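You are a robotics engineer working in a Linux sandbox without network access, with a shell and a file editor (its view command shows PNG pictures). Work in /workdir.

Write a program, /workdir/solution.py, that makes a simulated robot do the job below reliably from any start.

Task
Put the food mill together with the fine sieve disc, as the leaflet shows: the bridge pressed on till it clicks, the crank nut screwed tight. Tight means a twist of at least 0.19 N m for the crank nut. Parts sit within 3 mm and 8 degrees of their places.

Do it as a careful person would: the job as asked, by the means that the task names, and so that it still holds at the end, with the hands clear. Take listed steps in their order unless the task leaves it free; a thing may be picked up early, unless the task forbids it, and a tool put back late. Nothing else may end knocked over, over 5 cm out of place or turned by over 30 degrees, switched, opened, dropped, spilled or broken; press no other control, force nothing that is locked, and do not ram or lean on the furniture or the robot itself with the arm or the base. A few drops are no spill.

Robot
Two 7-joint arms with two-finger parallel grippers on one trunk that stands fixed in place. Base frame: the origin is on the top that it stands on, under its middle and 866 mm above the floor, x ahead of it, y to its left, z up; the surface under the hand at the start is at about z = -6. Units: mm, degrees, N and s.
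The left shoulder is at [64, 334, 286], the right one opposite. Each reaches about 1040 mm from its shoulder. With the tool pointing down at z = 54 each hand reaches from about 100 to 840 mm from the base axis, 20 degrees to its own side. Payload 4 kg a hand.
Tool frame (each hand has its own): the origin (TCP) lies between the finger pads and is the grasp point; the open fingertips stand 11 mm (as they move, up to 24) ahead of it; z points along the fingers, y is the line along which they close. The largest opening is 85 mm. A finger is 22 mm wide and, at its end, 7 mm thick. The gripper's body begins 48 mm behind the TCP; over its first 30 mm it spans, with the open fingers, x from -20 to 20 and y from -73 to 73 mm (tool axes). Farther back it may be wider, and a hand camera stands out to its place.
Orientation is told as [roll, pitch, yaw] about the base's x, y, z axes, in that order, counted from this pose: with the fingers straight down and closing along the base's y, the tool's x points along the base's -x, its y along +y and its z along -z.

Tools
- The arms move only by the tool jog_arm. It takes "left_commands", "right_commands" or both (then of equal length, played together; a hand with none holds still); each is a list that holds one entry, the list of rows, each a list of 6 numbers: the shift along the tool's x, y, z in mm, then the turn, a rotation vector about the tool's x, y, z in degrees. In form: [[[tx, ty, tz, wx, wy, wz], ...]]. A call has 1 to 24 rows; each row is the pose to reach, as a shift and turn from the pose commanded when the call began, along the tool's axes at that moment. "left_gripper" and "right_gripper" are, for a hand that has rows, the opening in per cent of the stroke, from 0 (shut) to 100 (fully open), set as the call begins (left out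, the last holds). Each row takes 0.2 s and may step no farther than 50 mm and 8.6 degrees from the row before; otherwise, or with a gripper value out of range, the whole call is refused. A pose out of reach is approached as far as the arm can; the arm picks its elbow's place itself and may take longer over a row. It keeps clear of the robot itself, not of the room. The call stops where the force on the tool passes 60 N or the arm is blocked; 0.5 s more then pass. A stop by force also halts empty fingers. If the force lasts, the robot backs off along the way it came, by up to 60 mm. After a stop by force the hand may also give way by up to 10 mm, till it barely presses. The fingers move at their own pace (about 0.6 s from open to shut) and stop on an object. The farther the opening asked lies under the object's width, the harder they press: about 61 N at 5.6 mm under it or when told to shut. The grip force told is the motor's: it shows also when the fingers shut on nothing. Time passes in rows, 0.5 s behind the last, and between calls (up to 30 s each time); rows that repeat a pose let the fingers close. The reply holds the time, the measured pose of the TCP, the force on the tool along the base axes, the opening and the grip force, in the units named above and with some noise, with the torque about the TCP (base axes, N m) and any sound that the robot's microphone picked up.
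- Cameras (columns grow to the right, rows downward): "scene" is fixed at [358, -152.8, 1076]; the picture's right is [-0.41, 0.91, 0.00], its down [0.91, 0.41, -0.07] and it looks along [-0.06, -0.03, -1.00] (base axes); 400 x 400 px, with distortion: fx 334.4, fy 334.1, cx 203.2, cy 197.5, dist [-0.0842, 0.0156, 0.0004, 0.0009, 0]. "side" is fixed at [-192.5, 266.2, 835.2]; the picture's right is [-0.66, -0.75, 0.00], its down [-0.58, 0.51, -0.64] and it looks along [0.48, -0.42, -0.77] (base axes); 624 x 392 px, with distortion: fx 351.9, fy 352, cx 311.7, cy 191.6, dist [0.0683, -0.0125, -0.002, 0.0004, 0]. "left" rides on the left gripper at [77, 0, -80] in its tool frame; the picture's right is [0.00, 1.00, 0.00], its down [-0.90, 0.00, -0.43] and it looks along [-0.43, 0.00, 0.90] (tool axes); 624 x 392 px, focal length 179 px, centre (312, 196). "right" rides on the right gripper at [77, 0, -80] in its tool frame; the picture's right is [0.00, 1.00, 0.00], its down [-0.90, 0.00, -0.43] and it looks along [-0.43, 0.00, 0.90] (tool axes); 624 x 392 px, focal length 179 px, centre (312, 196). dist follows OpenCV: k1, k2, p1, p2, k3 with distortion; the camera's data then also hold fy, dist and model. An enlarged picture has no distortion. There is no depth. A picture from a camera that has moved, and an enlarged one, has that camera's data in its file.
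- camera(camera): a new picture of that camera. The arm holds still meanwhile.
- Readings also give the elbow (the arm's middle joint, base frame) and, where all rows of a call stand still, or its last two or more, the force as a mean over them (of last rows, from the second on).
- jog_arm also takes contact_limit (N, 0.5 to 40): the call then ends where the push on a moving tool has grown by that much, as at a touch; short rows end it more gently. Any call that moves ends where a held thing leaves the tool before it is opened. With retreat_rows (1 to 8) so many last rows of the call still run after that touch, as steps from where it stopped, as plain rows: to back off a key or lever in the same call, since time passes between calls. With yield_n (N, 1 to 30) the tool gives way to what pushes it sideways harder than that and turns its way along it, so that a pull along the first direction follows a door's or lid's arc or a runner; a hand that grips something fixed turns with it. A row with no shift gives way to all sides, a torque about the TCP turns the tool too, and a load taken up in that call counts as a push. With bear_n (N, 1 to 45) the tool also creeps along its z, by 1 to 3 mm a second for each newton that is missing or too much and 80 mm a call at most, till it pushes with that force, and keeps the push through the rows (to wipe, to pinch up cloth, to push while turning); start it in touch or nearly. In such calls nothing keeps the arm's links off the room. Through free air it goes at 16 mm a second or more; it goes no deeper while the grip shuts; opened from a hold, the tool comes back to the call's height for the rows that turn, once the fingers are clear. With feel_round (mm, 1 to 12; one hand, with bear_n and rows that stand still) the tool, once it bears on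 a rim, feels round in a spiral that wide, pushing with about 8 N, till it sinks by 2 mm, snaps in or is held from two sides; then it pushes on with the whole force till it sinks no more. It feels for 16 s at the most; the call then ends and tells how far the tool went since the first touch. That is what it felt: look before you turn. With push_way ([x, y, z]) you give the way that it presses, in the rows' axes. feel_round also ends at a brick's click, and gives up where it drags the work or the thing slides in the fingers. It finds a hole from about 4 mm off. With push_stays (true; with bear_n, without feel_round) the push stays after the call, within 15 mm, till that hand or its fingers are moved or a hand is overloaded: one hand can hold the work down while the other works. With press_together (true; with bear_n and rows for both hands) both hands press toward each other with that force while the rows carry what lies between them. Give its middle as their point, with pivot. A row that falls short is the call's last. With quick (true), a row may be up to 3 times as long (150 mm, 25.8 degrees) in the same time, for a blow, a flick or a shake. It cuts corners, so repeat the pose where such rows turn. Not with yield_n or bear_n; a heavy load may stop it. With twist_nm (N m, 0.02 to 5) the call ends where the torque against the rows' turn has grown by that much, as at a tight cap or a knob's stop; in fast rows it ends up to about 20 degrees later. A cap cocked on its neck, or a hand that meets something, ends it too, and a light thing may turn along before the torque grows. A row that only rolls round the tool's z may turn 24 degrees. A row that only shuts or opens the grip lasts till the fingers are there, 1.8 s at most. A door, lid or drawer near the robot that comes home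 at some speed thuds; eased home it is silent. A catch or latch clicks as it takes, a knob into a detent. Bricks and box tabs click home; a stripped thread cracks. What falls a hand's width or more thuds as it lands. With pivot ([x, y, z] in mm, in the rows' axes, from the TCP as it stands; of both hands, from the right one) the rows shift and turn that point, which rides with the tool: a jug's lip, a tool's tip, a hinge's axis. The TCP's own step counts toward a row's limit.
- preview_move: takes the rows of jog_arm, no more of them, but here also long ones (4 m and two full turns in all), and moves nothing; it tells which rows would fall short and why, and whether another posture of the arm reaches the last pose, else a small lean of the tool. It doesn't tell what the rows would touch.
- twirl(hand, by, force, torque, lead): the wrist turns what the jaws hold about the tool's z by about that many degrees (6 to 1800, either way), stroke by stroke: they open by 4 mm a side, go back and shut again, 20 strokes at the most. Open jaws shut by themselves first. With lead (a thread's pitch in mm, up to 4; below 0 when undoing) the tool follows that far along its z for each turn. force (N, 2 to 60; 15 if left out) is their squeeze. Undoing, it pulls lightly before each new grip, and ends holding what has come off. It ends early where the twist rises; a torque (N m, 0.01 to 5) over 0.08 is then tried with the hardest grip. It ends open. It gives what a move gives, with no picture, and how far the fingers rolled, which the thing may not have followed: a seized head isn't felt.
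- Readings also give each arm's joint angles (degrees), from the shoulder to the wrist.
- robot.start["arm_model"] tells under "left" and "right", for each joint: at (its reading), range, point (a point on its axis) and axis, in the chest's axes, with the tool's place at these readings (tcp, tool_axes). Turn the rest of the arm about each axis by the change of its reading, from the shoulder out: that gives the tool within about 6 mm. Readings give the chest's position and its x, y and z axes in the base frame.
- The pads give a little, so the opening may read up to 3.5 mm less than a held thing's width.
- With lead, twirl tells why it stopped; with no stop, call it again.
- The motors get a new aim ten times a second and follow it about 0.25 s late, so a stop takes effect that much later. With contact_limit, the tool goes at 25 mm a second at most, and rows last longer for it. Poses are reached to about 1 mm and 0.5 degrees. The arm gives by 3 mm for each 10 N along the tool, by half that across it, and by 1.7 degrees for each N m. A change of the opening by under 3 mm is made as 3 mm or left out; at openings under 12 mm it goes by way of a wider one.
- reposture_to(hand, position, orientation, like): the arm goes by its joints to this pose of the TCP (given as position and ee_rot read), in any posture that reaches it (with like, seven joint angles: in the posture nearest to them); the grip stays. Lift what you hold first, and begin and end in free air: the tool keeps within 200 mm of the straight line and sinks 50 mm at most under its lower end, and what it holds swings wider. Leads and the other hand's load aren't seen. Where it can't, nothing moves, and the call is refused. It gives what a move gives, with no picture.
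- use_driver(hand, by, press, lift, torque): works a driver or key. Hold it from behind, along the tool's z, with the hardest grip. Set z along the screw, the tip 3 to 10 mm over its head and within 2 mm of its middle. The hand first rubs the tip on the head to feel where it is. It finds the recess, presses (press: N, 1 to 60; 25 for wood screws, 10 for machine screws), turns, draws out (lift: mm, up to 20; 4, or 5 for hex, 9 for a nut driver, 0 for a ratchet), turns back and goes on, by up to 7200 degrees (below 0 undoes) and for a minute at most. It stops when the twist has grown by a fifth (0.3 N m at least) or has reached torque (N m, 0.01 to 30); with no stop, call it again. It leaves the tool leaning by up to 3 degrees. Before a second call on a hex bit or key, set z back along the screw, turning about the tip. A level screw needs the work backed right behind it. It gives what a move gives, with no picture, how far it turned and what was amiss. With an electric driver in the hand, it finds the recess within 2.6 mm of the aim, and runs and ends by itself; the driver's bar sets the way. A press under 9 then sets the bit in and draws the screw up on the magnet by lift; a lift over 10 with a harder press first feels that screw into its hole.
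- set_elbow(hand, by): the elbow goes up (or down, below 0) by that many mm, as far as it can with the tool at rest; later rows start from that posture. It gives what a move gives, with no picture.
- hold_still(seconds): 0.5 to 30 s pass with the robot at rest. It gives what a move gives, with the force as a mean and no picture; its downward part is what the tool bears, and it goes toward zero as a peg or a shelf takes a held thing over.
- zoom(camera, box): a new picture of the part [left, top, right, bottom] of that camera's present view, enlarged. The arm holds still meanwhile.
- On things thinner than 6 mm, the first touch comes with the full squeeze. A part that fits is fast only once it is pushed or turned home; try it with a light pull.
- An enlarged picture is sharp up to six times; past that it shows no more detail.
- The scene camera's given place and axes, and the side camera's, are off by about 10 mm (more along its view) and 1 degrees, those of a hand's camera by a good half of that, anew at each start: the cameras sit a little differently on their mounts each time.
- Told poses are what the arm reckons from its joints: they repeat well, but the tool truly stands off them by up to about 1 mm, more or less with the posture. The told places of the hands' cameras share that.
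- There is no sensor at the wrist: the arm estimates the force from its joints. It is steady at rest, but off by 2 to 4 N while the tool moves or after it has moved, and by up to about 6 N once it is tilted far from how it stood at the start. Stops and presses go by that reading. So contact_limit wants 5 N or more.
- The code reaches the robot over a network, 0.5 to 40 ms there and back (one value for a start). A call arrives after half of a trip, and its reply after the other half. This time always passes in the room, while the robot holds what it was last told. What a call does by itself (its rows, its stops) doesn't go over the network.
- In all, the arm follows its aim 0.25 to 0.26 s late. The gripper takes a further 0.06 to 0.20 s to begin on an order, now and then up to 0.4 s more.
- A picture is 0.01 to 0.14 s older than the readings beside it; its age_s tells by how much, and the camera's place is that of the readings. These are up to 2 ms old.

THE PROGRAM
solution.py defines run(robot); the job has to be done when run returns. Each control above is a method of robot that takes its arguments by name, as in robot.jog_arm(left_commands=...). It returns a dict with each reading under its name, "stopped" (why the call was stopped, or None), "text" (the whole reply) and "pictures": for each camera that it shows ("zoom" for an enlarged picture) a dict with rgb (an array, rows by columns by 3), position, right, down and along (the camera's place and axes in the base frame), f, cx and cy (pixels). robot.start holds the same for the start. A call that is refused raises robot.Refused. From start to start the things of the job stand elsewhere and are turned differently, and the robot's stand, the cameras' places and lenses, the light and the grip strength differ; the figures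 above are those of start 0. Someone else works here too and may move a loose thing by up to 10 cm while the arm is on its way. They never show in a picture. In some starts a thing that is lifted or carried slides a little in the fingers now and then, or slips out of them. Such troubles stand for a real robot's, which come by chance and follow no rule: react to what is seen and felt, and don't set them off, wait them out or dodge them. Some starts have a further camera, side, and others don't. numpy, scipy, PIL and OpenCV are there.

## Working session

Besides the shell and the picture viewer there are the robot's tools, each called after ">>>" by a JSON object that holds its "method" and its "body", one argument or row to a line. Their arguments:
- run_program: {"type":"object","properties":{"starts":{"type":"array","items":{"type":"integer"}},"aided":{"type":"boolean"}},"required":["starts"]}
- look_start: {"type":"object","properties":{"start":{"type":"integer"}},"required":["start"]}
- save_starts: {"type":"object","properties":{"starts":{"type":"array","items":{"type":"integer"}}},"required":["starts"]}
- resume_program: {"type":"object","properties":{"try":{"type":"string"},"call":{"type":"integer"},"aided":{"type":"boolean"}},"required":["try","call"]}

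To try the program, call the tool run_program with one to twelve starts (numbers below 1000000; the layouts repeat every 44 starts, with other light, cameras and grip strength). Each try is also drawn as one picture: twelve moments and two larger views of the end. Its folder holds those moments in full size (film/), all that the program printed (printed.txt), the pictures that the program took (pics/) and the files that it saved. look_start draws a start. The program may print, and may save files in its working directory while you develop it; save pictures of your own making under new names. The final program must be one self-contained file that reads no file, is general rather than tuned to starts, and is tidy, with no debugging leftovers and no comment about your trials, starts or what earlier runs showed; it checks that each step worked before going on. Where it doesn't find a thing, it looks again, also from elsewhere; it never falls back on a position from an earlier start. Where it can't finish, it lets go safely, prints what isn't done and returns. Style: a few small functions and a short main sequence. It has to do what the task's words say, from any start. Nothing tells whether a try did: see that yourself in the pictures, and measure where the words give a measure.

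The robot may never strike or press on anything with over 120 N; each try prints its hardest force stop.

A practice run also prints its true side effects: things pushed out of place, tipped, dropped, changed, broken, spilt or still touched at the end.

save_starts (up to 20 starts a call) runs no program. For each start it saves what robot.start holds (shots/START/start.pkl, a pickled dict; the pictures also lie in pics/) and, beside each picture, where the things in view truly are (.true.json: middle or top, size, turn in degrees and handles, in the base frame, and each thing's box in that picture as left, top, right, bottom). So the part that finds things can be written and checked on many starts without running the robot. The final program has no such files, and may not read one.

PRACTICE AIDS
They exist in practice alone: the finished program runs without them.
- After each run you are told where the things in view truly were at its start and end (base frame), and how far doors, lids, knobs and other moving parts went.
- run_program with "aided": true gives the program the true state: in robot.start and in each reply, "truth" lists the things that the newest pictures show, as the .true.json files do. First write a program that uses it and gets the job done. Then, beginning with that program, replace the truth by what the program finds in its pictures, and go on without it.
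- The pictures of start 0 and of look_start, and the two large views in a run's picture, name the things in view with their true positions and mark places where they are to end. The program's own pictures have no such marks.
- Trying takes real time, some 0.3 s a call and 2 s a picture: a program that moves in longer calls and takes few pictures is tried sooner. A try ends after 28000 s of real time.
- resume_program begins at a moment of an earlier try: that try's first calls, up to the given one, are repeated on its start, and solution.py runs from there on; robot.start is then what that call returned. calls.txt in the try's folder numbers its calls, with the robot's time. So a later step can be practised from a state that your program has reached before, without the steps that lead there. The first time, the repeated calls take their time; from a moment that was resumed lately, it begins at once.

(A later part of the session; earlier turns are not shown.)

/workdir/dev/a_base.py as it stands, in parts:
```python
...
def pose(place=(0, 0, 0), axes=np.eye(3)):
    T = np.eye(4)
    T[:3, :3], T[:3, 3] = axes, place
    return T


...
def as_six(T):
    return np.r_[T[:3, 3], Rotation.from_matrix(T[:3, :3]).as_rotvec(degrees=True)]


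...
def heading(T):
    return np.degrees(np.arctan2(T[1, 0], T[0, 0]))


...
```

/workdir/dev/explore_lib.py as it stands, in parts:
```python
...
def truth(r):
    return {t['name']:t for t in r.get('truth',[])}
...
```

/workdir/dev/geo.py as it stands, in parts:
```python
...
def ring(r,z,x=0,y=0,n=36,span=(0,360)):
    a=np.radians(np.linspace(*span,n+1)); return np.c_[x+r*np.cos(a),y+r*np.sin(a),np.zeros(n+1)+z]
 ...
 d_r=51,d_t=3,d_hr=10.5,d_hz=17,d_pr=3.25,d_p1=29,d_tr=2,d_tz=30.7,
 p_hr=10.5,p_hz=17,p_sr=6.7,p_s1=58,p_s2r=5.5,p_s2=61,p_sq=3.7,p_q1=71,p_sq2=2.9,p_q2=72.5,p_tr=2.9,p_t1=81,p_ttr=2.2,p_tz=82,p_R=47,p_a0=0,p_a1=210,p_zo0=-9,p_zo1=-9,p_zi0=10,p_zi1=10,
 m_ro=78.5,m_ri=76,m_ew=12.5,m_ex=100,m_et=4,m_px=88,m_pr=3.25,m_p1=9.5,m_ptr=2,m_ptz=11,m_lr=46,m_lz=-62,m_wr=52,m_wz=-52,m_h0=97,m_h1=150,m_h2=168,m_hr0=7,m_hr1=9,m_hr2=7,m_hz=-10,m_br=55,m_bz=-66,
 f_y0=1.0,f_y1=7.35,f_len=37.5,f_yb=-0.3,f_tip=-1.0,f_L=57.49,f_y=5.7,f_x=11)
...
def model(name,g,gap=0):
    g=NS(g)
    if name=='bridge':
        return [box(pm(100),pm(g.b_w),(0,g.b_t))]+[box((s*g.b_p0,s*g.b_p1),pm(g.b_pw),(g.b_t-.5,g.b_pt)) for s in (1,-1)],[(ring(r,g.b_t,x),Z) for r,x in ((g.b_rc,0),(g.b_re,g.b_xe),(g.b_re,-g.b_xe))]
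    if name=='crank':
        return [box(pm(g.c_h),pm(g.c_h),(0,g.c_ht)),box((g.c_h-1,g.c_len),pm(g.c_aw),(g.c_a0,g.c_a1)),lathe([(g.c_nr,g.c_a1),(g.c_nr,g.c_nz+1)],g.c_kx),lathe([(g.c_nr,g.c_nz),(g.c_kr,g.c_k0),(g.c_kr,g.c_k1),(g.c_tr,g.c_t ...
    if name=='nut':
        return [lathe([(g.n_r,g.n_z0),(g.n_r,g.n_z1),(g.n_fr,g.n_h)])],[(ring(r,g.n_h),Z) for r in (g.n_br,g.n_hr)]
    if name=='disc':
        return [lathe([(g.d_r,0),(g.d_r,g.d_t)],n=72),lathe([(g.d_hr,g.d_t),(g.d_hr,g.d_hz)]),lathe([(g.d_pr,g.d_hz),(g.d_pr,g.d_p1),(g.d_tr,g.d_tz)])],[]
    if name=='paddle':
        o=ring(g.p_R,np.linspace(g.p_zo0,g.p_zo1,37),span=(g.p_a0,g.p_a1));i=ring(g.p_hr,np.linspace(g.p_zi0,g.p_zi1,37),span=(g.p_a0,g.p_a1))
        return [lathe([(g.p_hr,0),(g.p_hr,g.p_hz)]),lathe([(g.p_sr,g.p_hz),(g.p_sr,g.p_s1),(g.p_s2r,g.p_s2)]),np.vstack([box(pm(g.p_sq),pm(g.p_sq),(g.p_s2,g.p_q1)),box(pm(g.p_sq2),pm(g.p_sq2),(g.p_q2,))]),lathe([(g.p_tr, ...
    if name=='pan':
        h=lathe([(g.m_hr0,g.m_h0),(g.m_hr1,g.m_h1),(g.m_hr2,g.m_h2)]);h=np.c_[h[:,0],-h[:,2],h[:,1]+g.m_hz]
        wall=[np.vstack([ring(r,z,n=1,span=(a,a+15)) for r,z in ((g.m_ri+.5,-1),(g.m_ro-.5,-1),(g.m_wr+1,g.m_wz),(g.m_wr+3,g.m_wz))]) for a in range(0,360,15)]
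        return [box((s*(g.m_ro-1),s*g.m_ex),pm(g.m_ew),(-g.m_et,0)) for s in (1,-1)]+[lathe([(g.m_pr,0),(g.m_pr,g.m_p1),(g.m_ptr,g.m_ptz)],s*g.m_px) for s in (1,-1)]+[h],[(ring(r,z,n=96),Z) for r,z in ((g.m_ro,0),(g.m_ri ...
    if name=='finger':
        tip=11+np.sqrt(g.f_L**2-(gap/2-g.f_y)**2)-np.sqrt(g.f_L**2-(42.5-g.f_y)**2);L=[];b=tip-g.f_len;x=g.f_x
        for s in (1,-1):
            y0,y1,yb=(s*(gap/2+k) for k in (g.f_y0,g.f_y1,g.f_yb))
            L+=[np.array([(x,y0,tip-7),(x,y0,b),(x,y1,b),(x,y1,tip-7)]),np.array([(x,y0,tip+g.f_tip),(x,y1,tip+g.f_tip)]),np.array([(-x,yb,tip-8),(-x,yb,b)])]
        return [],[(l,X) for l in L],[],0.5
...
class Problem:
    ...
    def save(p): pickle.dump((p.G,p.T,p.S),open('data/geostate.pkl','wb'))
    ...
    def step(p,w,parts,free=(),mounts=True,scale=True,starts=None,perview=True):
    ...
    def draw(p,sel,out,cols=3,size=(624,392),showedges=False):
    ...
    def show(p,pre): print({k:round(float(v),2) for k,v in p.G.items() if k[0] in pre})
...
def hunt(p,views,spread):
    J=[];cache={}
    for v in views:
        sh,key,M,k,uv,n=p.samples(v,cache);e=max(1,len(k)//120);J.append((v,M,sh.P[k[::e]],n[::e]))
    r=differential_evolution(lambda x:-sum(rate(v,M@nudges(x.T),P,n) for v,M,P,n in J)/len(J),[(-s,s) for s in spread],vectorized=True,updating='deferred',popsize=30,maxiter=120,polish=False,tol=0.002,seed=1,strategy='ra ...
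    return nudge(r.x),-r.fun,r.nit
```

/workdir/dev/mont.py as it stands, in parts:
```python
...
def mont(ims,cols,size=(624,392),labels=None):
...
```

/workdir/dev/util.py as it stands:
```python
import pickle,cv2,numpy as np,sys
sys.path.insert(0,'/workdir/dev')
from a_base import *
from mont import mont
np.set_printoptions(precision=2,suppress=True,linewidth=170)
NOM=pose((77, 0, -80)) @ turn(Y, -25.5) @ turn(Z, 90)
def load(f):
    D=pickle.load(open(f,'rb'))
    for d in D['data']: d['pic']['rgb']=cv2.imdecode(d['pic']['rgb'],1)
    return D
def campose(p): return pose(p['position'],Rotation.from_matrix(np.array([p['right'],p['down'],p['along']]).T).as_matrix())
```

View /workdir/tmp/a.png

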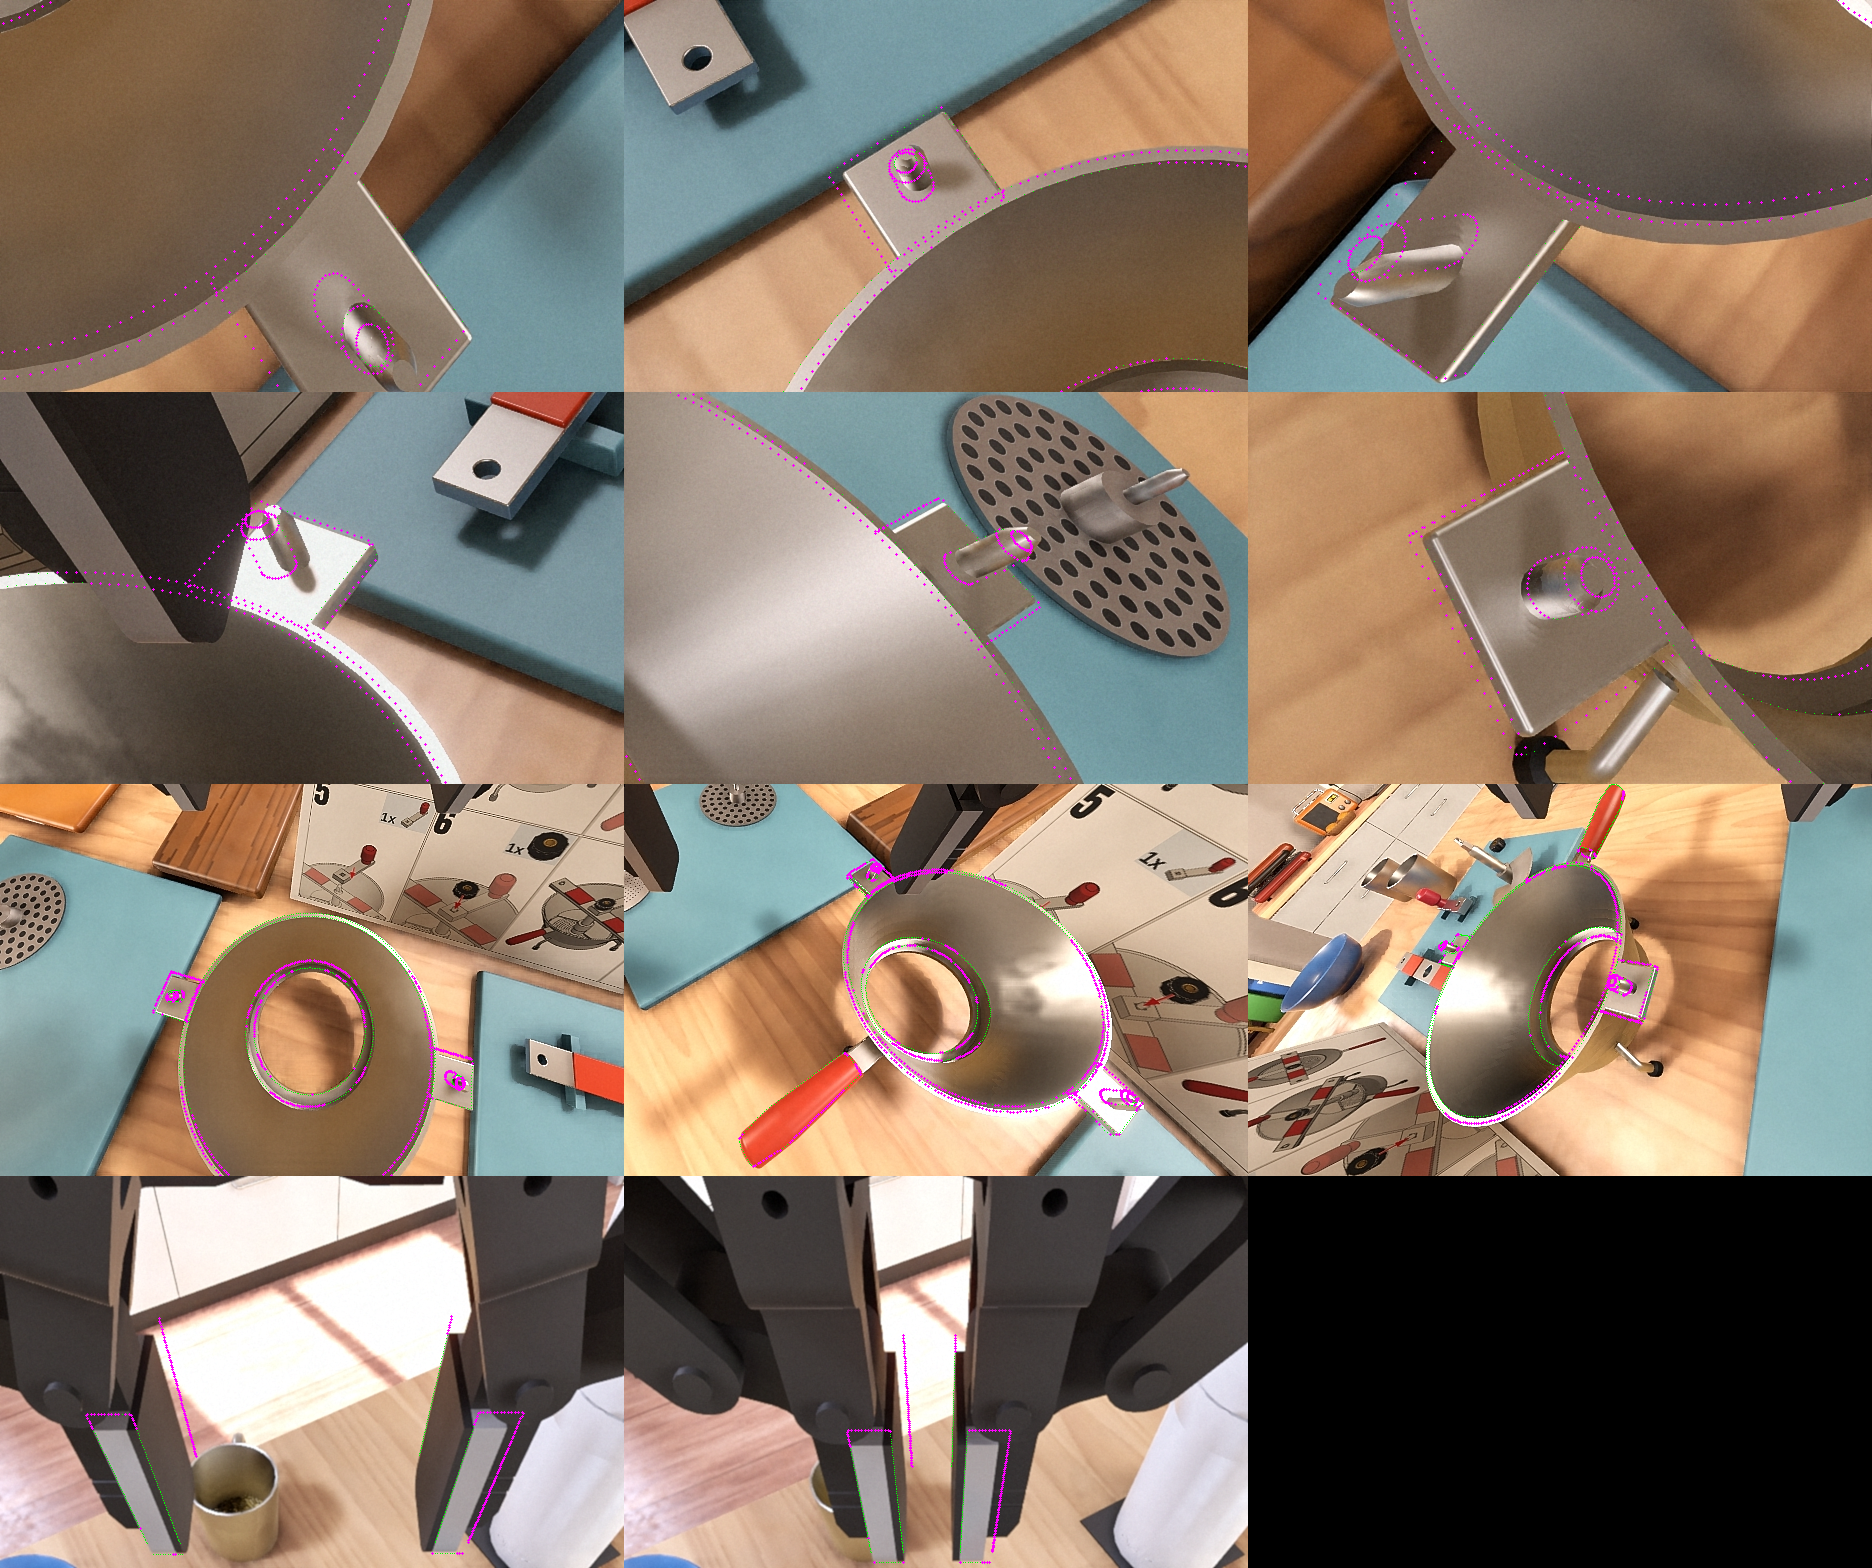

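```bash
cd /workdir; cat > tmp/g4.py <<'E'
import sys,time;sys.path.insert(0,'dev')
from geo import *
p=Problem([34,13,7,39])
p.G.update(f_y0=1.2,f_y1=6.3,f_yb=-0.1,f_len=37.5,f_tip=-1,m_ro=81,m_ri=78,m_ew=11.4,m_pr=2.9,m_p1=9,m_ptr=1.7,m_ptz=12)
for s in p.S:
    for h in ('left','right'):
        p.T[s,h]=NOM.copy()
        D,sc,n=hunt(p,[v for v in p.views if v.part=='finger' and v.s==s and v.side==h],[14]*3+[2]*3)
        p.T[s,h]=inv(D)@NOM
for w in (6,4,3,3): r=p.step(w,['finger'])
for w in (6,4,3,3,2,2,2): r=p.step(w,['finger'],['f_y0','f_y1','f_yb','f_tip'])
print(r);p.show('f')
for s in p.S: print(s,[as_six(inv(NOM)@p.T[s,h]) for h in ('left','right')])
for (s,n) in list(p.T):
    if n in ('left','right'): continue
    D,sc,k=hunt(p,[v for v in p.views if v.part==n and v.s==s],[5]*3+[1,1,2]);p.T[s,n]=p.T[s,n]@D
ALL=['finger','bridge','crank','nut','disc','paddle','pan']
free=[g for g in p.G if g not in ('f_len','f_x','n_h','m_br','m_bz','p_hz','n_z0')]
for w in (8,8,6,6,6,5,5,4,4,4,3,3,3,2.5,2.5,2.5): r=p.step(w,ALL,[g for g in free if w<5 or g[0]!='f'])
print(r)
for c in 'fbcndpm': p.show(c)
for s in p.S: print(s,round(p.S[s],4),p.truth[s]['mill bridge']['size'][0]/200,[as_six(inv(NOM)@p.T[s,h]) for h in ('left','right')])
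dx=np.array([v.dx for v in p.views if v.part!='finger']);print(dx.std(0))
for k,T in p.T.items():
    if k[0]==34: print(k,T[:3,3],T[:3,2]*57.3,round(heading(T),1))
p.save()
sel=[v for v in p.views if v.s==34 and v.part!='finger']
pick=[[v for v in sel if v.d['tag']==t][i] for t,i in (('paddle',4),('paddletop',5),('paddletop',2),('crank',1),('bridge',2),('nut',2),('disc',2),('ear',2),('pan',4))]
p.draw(lambda v:v in pick,'tmp/a.png',3)
E
time python3 tmp/g4.py
```

```text
{'finger': [0.92, 0.21]}
{'f_y0': 1.48, 'f_y1': 6.58, 'f_len': 37.5, 'f_yb': 0.02, 'f_tip': -0.68, 'f_L': 57.49, 'f_y': 5.7, 'f_x': 11.0}
34 [array([ 0.97,  2.09,  8.95,  0.64,  0.03, -0.59]), array([-0.95, -1.95, 10.22, -0.03, -0.44, -0.07])]
13 [array([-3.47, -1.2 , -4.97,  0.95,  0.23,  0.13]), array([-2.08,  0.84,  0.81, -0.77,  0.24,  0.24])]
7 [array([ 2.53, -4.05, -1.56,  0.53, -0.1 , -0.61]), array([ 2.01, -2.08,  6.49, -0.76, -0.69,  0.34])]
39 [array([-0.62,  0.64,  1.8 ,  0.07, -0.43, -0.53]), array([-1.82,  3.21, -1.4 , -0.21,  0.1 , -0.46])]
{'finger': [0.93, 0.27], 'paddle': [0.79, 0.38], 'crank': [0.87, 0.36], 'bridge': [0.94, 0.3], 'nut': [0.73, 0.38], 'pan': [0.69, 0.45], 'disc': [0.85, 0.27]}
{'f_y0': 1.47, 'f_y1': 6.57, 'f_len': 37.5, 'f_yb': 0.01, 'f_tip': -0.57, 'f_L': 57.78, 'f_y': 5.67, 'f_x': 11.0}
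{'b_w': 12.42, 'b_t': 5.15, 'b_p0': 28.84, 'b_p1': 67.43, 'b_pt': 6.82, 'b_pw': 12.64, 'b_rc': 7.86, 'b_re': 3.57, 'b_xe': 90.46}
{'c_h': 11.47, 'c_ht': 10.78, 'c_sq': 3.69, 'c_aw': 8.46, 'c_a0': 5.79, 'c_a1': 7.43, 'c_len': 73.03, 'c_kx': 61.62, 'c_nr': 5.5, 'c_nz': 16.0, 'c_kr': 10.58, 'c_k0': 18.98, 'c_k1': 38.83, 'c_tr': 6.38, 'c_tz': 43.12}
{'n_r': 13.18, 'n_z0': 3.0, 'n_z1': 11.77, 'n_fr': 12.13, 'n_h': 13.3, 'n_br': 4.75, 'n_hr': 3.17}
{'d_r': 51.18, 'd_t': 3.9, 'd_hr': 10.56, 'd_hz': 16.39, 'd_pr': 2.79, 'd_p1': 29.19, 'd_tr': 1.41, 'd_tz': 31.71}
{'p_hr': 11.54, 'p_hz': 17.0, 'p_sr': 7.18, 'p_s1': 59.2, 'p_s2r': 5.57, 'p_s2': 63.26, 'p_sq': 3.39, 'p_q1': 73.29, 'p_sq2': 3.29, 'p_q2': 73.2, 'p_tr': 2.94, 'p_t1': 81.51, 'p_ttr': 1.92, 'p_tz': 82.47, 'p_R': 47.19, 'p_a0': -0.26, 'p_a1': 210.42, 'p_zo0': -12.81, 'p_zo1': 14.19, 'p_zi0': -4.01, 'p_zi1': 17.87}
{'m_ro': 79.83, 'm_ri': 76.81, 'm_ew': 11.31, 'm_ex': 99.62, 'm_et': 3.95, 'm_px': 88.89, 'm_pr': 2.54, 'm_p1': 7.26, 'm_ptr': 1.2, 'm_ptz': 10.38, 'm_lr': 44.99, 'm_lz': -69.26, 'm_wr': 51.86, 'm_wz': -57.73, 'm_h0': 94.26, 'm_h1': 142.89, 'm_h2': 163.92, 'm_hr0': 7.55, 'm_hr1': 9.85, 'm_hr2': 8.84, 'm_hz': -9.66, 'm_br': 55.0, 'm_bz': -66.0}
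34 0.9945 0.995 [array([ 0.93,  1.73,  9.06,  0.37,  0.03, -0.63]), array([-0.96, -2.81, 10.88, -0.5 , -0.43, -0.04])]
13 1.0379 1.04 [array([-3.46, -1.56, -5.  ,  0.7 ,  0.24,  0.17]), array([-1.99,  1.57,  0.72, -0.31,  0.21,  0.29])]
7 0.9826 0.985 [array([ 2.24, -4.43, -1.41,  0.28,  0.08, -0.54]), array([ 1.68, -1.15,  6.16, -0.16, -0.5 ,  0.31])]
39 0.9938 0.995 [array([-0.47,  0.3 ,  1.77, -0.18, -0.49, -0.45]), array([-1.87,  2.57, -1.2 , -0.64,  0.12, -0.47])]
[0.04 0.04 0.02 0.   0.   0.  ]
(34, 'left') [ 71.53   0.93 -72.57] [-24.34   0.03  51.88] 89.4
(34, 'right') [ 74.85  -0.96 -68.97] [-25.12  -0.43  51.5 ] 90.1
(34, 'bridge') [ 448.46 -217.15   19.88] [ 0.43 -0.02 57.3 ] -85.6
(34, 'crank') [ 358.   -253.39   17.79] [ 0.1  -0.17 57.3 ] -85.7
(34, 'nut') [ 240.25 -296.97    9.39] [-0.33 -0.12 57.3 ] -175.5
(34, 'disc') [197.55 328.21   7.96] [ 0.08 -0.02 57.3 ] -120.6
(34, 'paddle') [ 300.27 -169.9    22.75] [-0.11  0.02 57.3 ] -65.9
(34, 'pan') [396.86  55.85  92.87] [ 0.02 -0.05 57.3 ] -84.1
real	0m26.041s
user	0m27.388s
sys	0m0.756s
```

View /workdir/tmp/a.png

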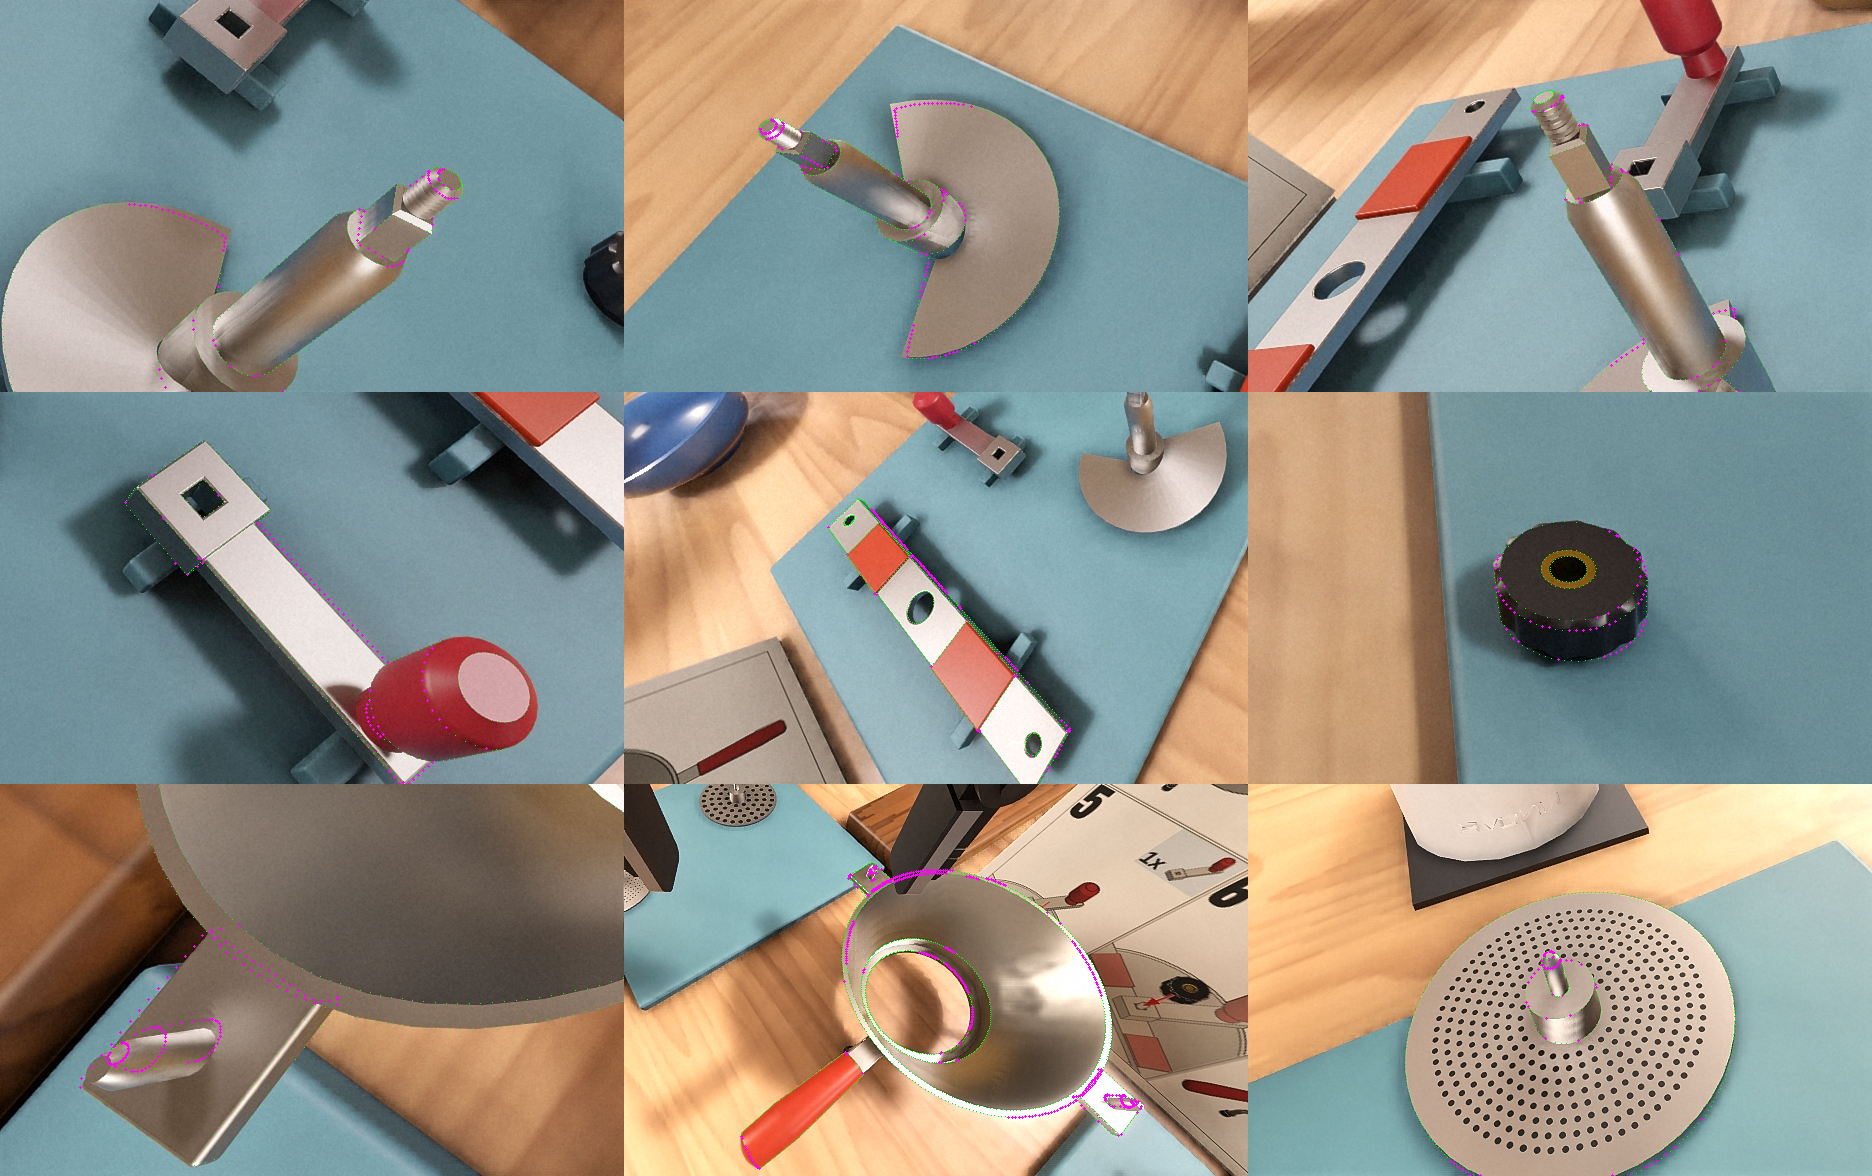

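```bash
cd /workdir; python3 - <<'E'
s=open('dev/geo.py').read()
s=s.replace("np.linspace(g.p_zo0,g.p_zo1,37)","np.interp(range(37),range(0,37,6),[g['p_o%d'%k] for k in range(7)])").replace("p_q1=71,","p_q1=71,"+"".join("p_o%d=%.1f,"%(k,-12.8+4.5*k) for k in range(7)))
s=s.replace("(g.m_lr,g.m_lz),(g.m_wr,g.m_wz))],wall","(g.m_lr,g.m_lz),(g.m_lr,g.m_lz2),(g.m_wr,g.m_wz))],wall+[np.vstack([ring(r,z,n=1,span=(a,a+15)) for r in (g.m_lr+.5,54) for z in (g.m_lz,g.m_lz2)]) for a in range(0,360,15)]").replace("m_lr=46,","m_lr=46,m_lz2=-65.5,")
open('dev/geo.py','w').write(s)
E
cat > tmp/g5.py <<'E'
import sys,time;sys.path.insert(0,'dev')
from geo import *
p=Problem([34,13,7,39])
p.G.update(m_px=90.4,m_pr=2.88,m_p1=8.6,m_ptz=11.4,m_ptr=1.45,c_a0=3.8,c_a1=9.6,p_o0=-11,p_zi0=-3,b_t=5.9,b_pt=7.6,n_z0=2.5,c_nr=6.5,m_lz=-69.3,m_lr=45.2)
for s in p.S: p.T[s,'bridge']=p.T[s,'bridge']@pose((0,0,-.75))
ALL=['finger','bridge','crank','nut','disc','paddle','pan']
free=[g for g in p.G if g not in ('f_len','f_x','n_h','m_br','m_bz','p_hz','p_zo0','p_zo1')]
for w in (8,6,5,5,4,4,4,3,3,3,2.5,2.5,2.5,2,2): r=p.step(w,ALL,[g for g in free if w<5 or g[0] not in 'fb'])
print(r)
for c in 'fbcndpm': print({k:round(float(v)*(1 if c=='f' or k[:3]=='p_a' else 1.04),2) for k,v in p.G.items() if k[0]==c})
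p.save()
for k,T in p.T.items():
    if k[1]=='pan': print(k,T[2,3]-p.truth[k[0]]['food mill pan']['foot_top_z'][0],p.S[k[0]]/1.04)
ims=[]
for s,t,i in ((7,'nut',0),(7,'nut',2),(7,'nut',3),(7,'nut',4),(39,'nut',0),(39,'nut',2),(39,'nut',3),(13,'paddle',3),(13,'paddle',1),(7,'paddle',1),(7,'paddle',2),(7,'paddle',5)):
    ims.append([v for v in p.views if v.s==s and v.d['tag']==t][i].rgb[::-1,::-1,::-1].copy())
cv2.imwrite('tmp/a.png',mont(ims,4,(468,294)))
E
python3 tmp/g5.py
```

```text
{'finger': [0.92, 0.26], 'paddle': [0.81, 0.31], 'crank': [0.84, 0.35], 'bridge': [0.91, 0.29], 'nut': [0.7, 0.32], 'pan': [0.74, 0.38], 'disc': [0.8, 0.28]}
{'f_y0': 1.46, 'f_y1': 6.57, 'f_len': 37.5, 'f_yb': 0.01, 'f_tip': -0.53, 'f_L': 57.83, 'f_y': 5.66, 'f_x': 11.0}
{'b_w': 12.92, 'b_t': 5.36, 'b_p0': 30.0, 'b_p1': 70.12, 'b_pt': 7.09, 'b_pw': 13.15, 'b_rc': 8.17, 'b_re': 3.71, 'b_xe': 94.07}
{'c_h': 11.93, 'c_ht': 11.18, 'c_sq': 3.85, 'c_aw': 8.8, 'c_a0': 5.99, 'c_a1': 7.68, 'c_len': 75.95, 'c_kx': 64.05, 'c_nr': 5.32, 'c_nz': 16.64, 'c_kr': 11.0, 'c_k0': 19.73, 'c_k1': 40.34, 'c_tr': 6.63, 'c_tz': 44.81}
{'n_r': 13.79, 'n_z0': 3.53, 'n_z1': 12.54, 'n_fr': 12.62, 'n_h': 13.83, 'n_br': 4.94, 'n_hr': 3.29}
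{'d_r': 53.22, 'd_t': 4.11, 'd_hr': 10.98, 'd_hz': 17.08, 'd_pr': 2.9, 'd_p1': 30.39, 'd_tr': 1.47, 'd_tz': 33.01}
{'p_hr': 12.0, 'p_hz': 17.68, 'p_sr': 7.47, 'p_s1': 61.57, 'p_s2r': 5.79, 'p_s2': 65.77, 'p_sq': 3.52, 'p_q1': 76.22, 'p_o0': -9.47, 'p_o1': -7.55, 'p_o2': -4.13, 'p_o3': 0.18, 'p_o4': 5.23, 'p_o5': 11.07, 'p_o6': 17.78, 'p_sq2': 3.42, 'p_q2': 76.13, 'p_tr': 3.05, 'p_t1': 84.75, 'p_ttr': 2.0, 'p_tz': 85.75, 'p_R': 49.05, 'p_a0': -0.1, 'p_a1': 210.22, 'p_zo0': -13.32, 'p_zo1': 14.75, 'p_zi0': -9.43, 'p_zi1': 17.81}
{'m_ro': 83.01, 'm_ri': 79.88, 'm_ew': 11.84, 'm_ex': 103.62, 'm_et': 3.93, 'm_px': 94.01, 'm_pr': 2.99, 'm_p1': 9.11, 'm_ptr': 1.49, 'm_ptz': 12.02, 'm_lr': 46.8, 'm_lz2': -72.0, 'm_lz': -72.0, 'm_wr': 53.93, 'm_wz': -60.04, 'm_h0': 97.97, 'm_h1': 148.57, 'm_h2': 170.37, 'm_hr0': 7.84, 'm_hr1': 10.24, 'm_hr2': 9.2, 'm_hz': -9.92, 'm_br': 57.2, 'm_bz': -68.64}
(34, 'pan') 95.810157508426 0.9564142191423936
(13, 'pan') 100.42273571712221 0.9980878099048351
(7, 'pan') 94.73095442093002 0.9449683450423428
(39, 'pan') 96.08084578874367 0.955570610042722
```

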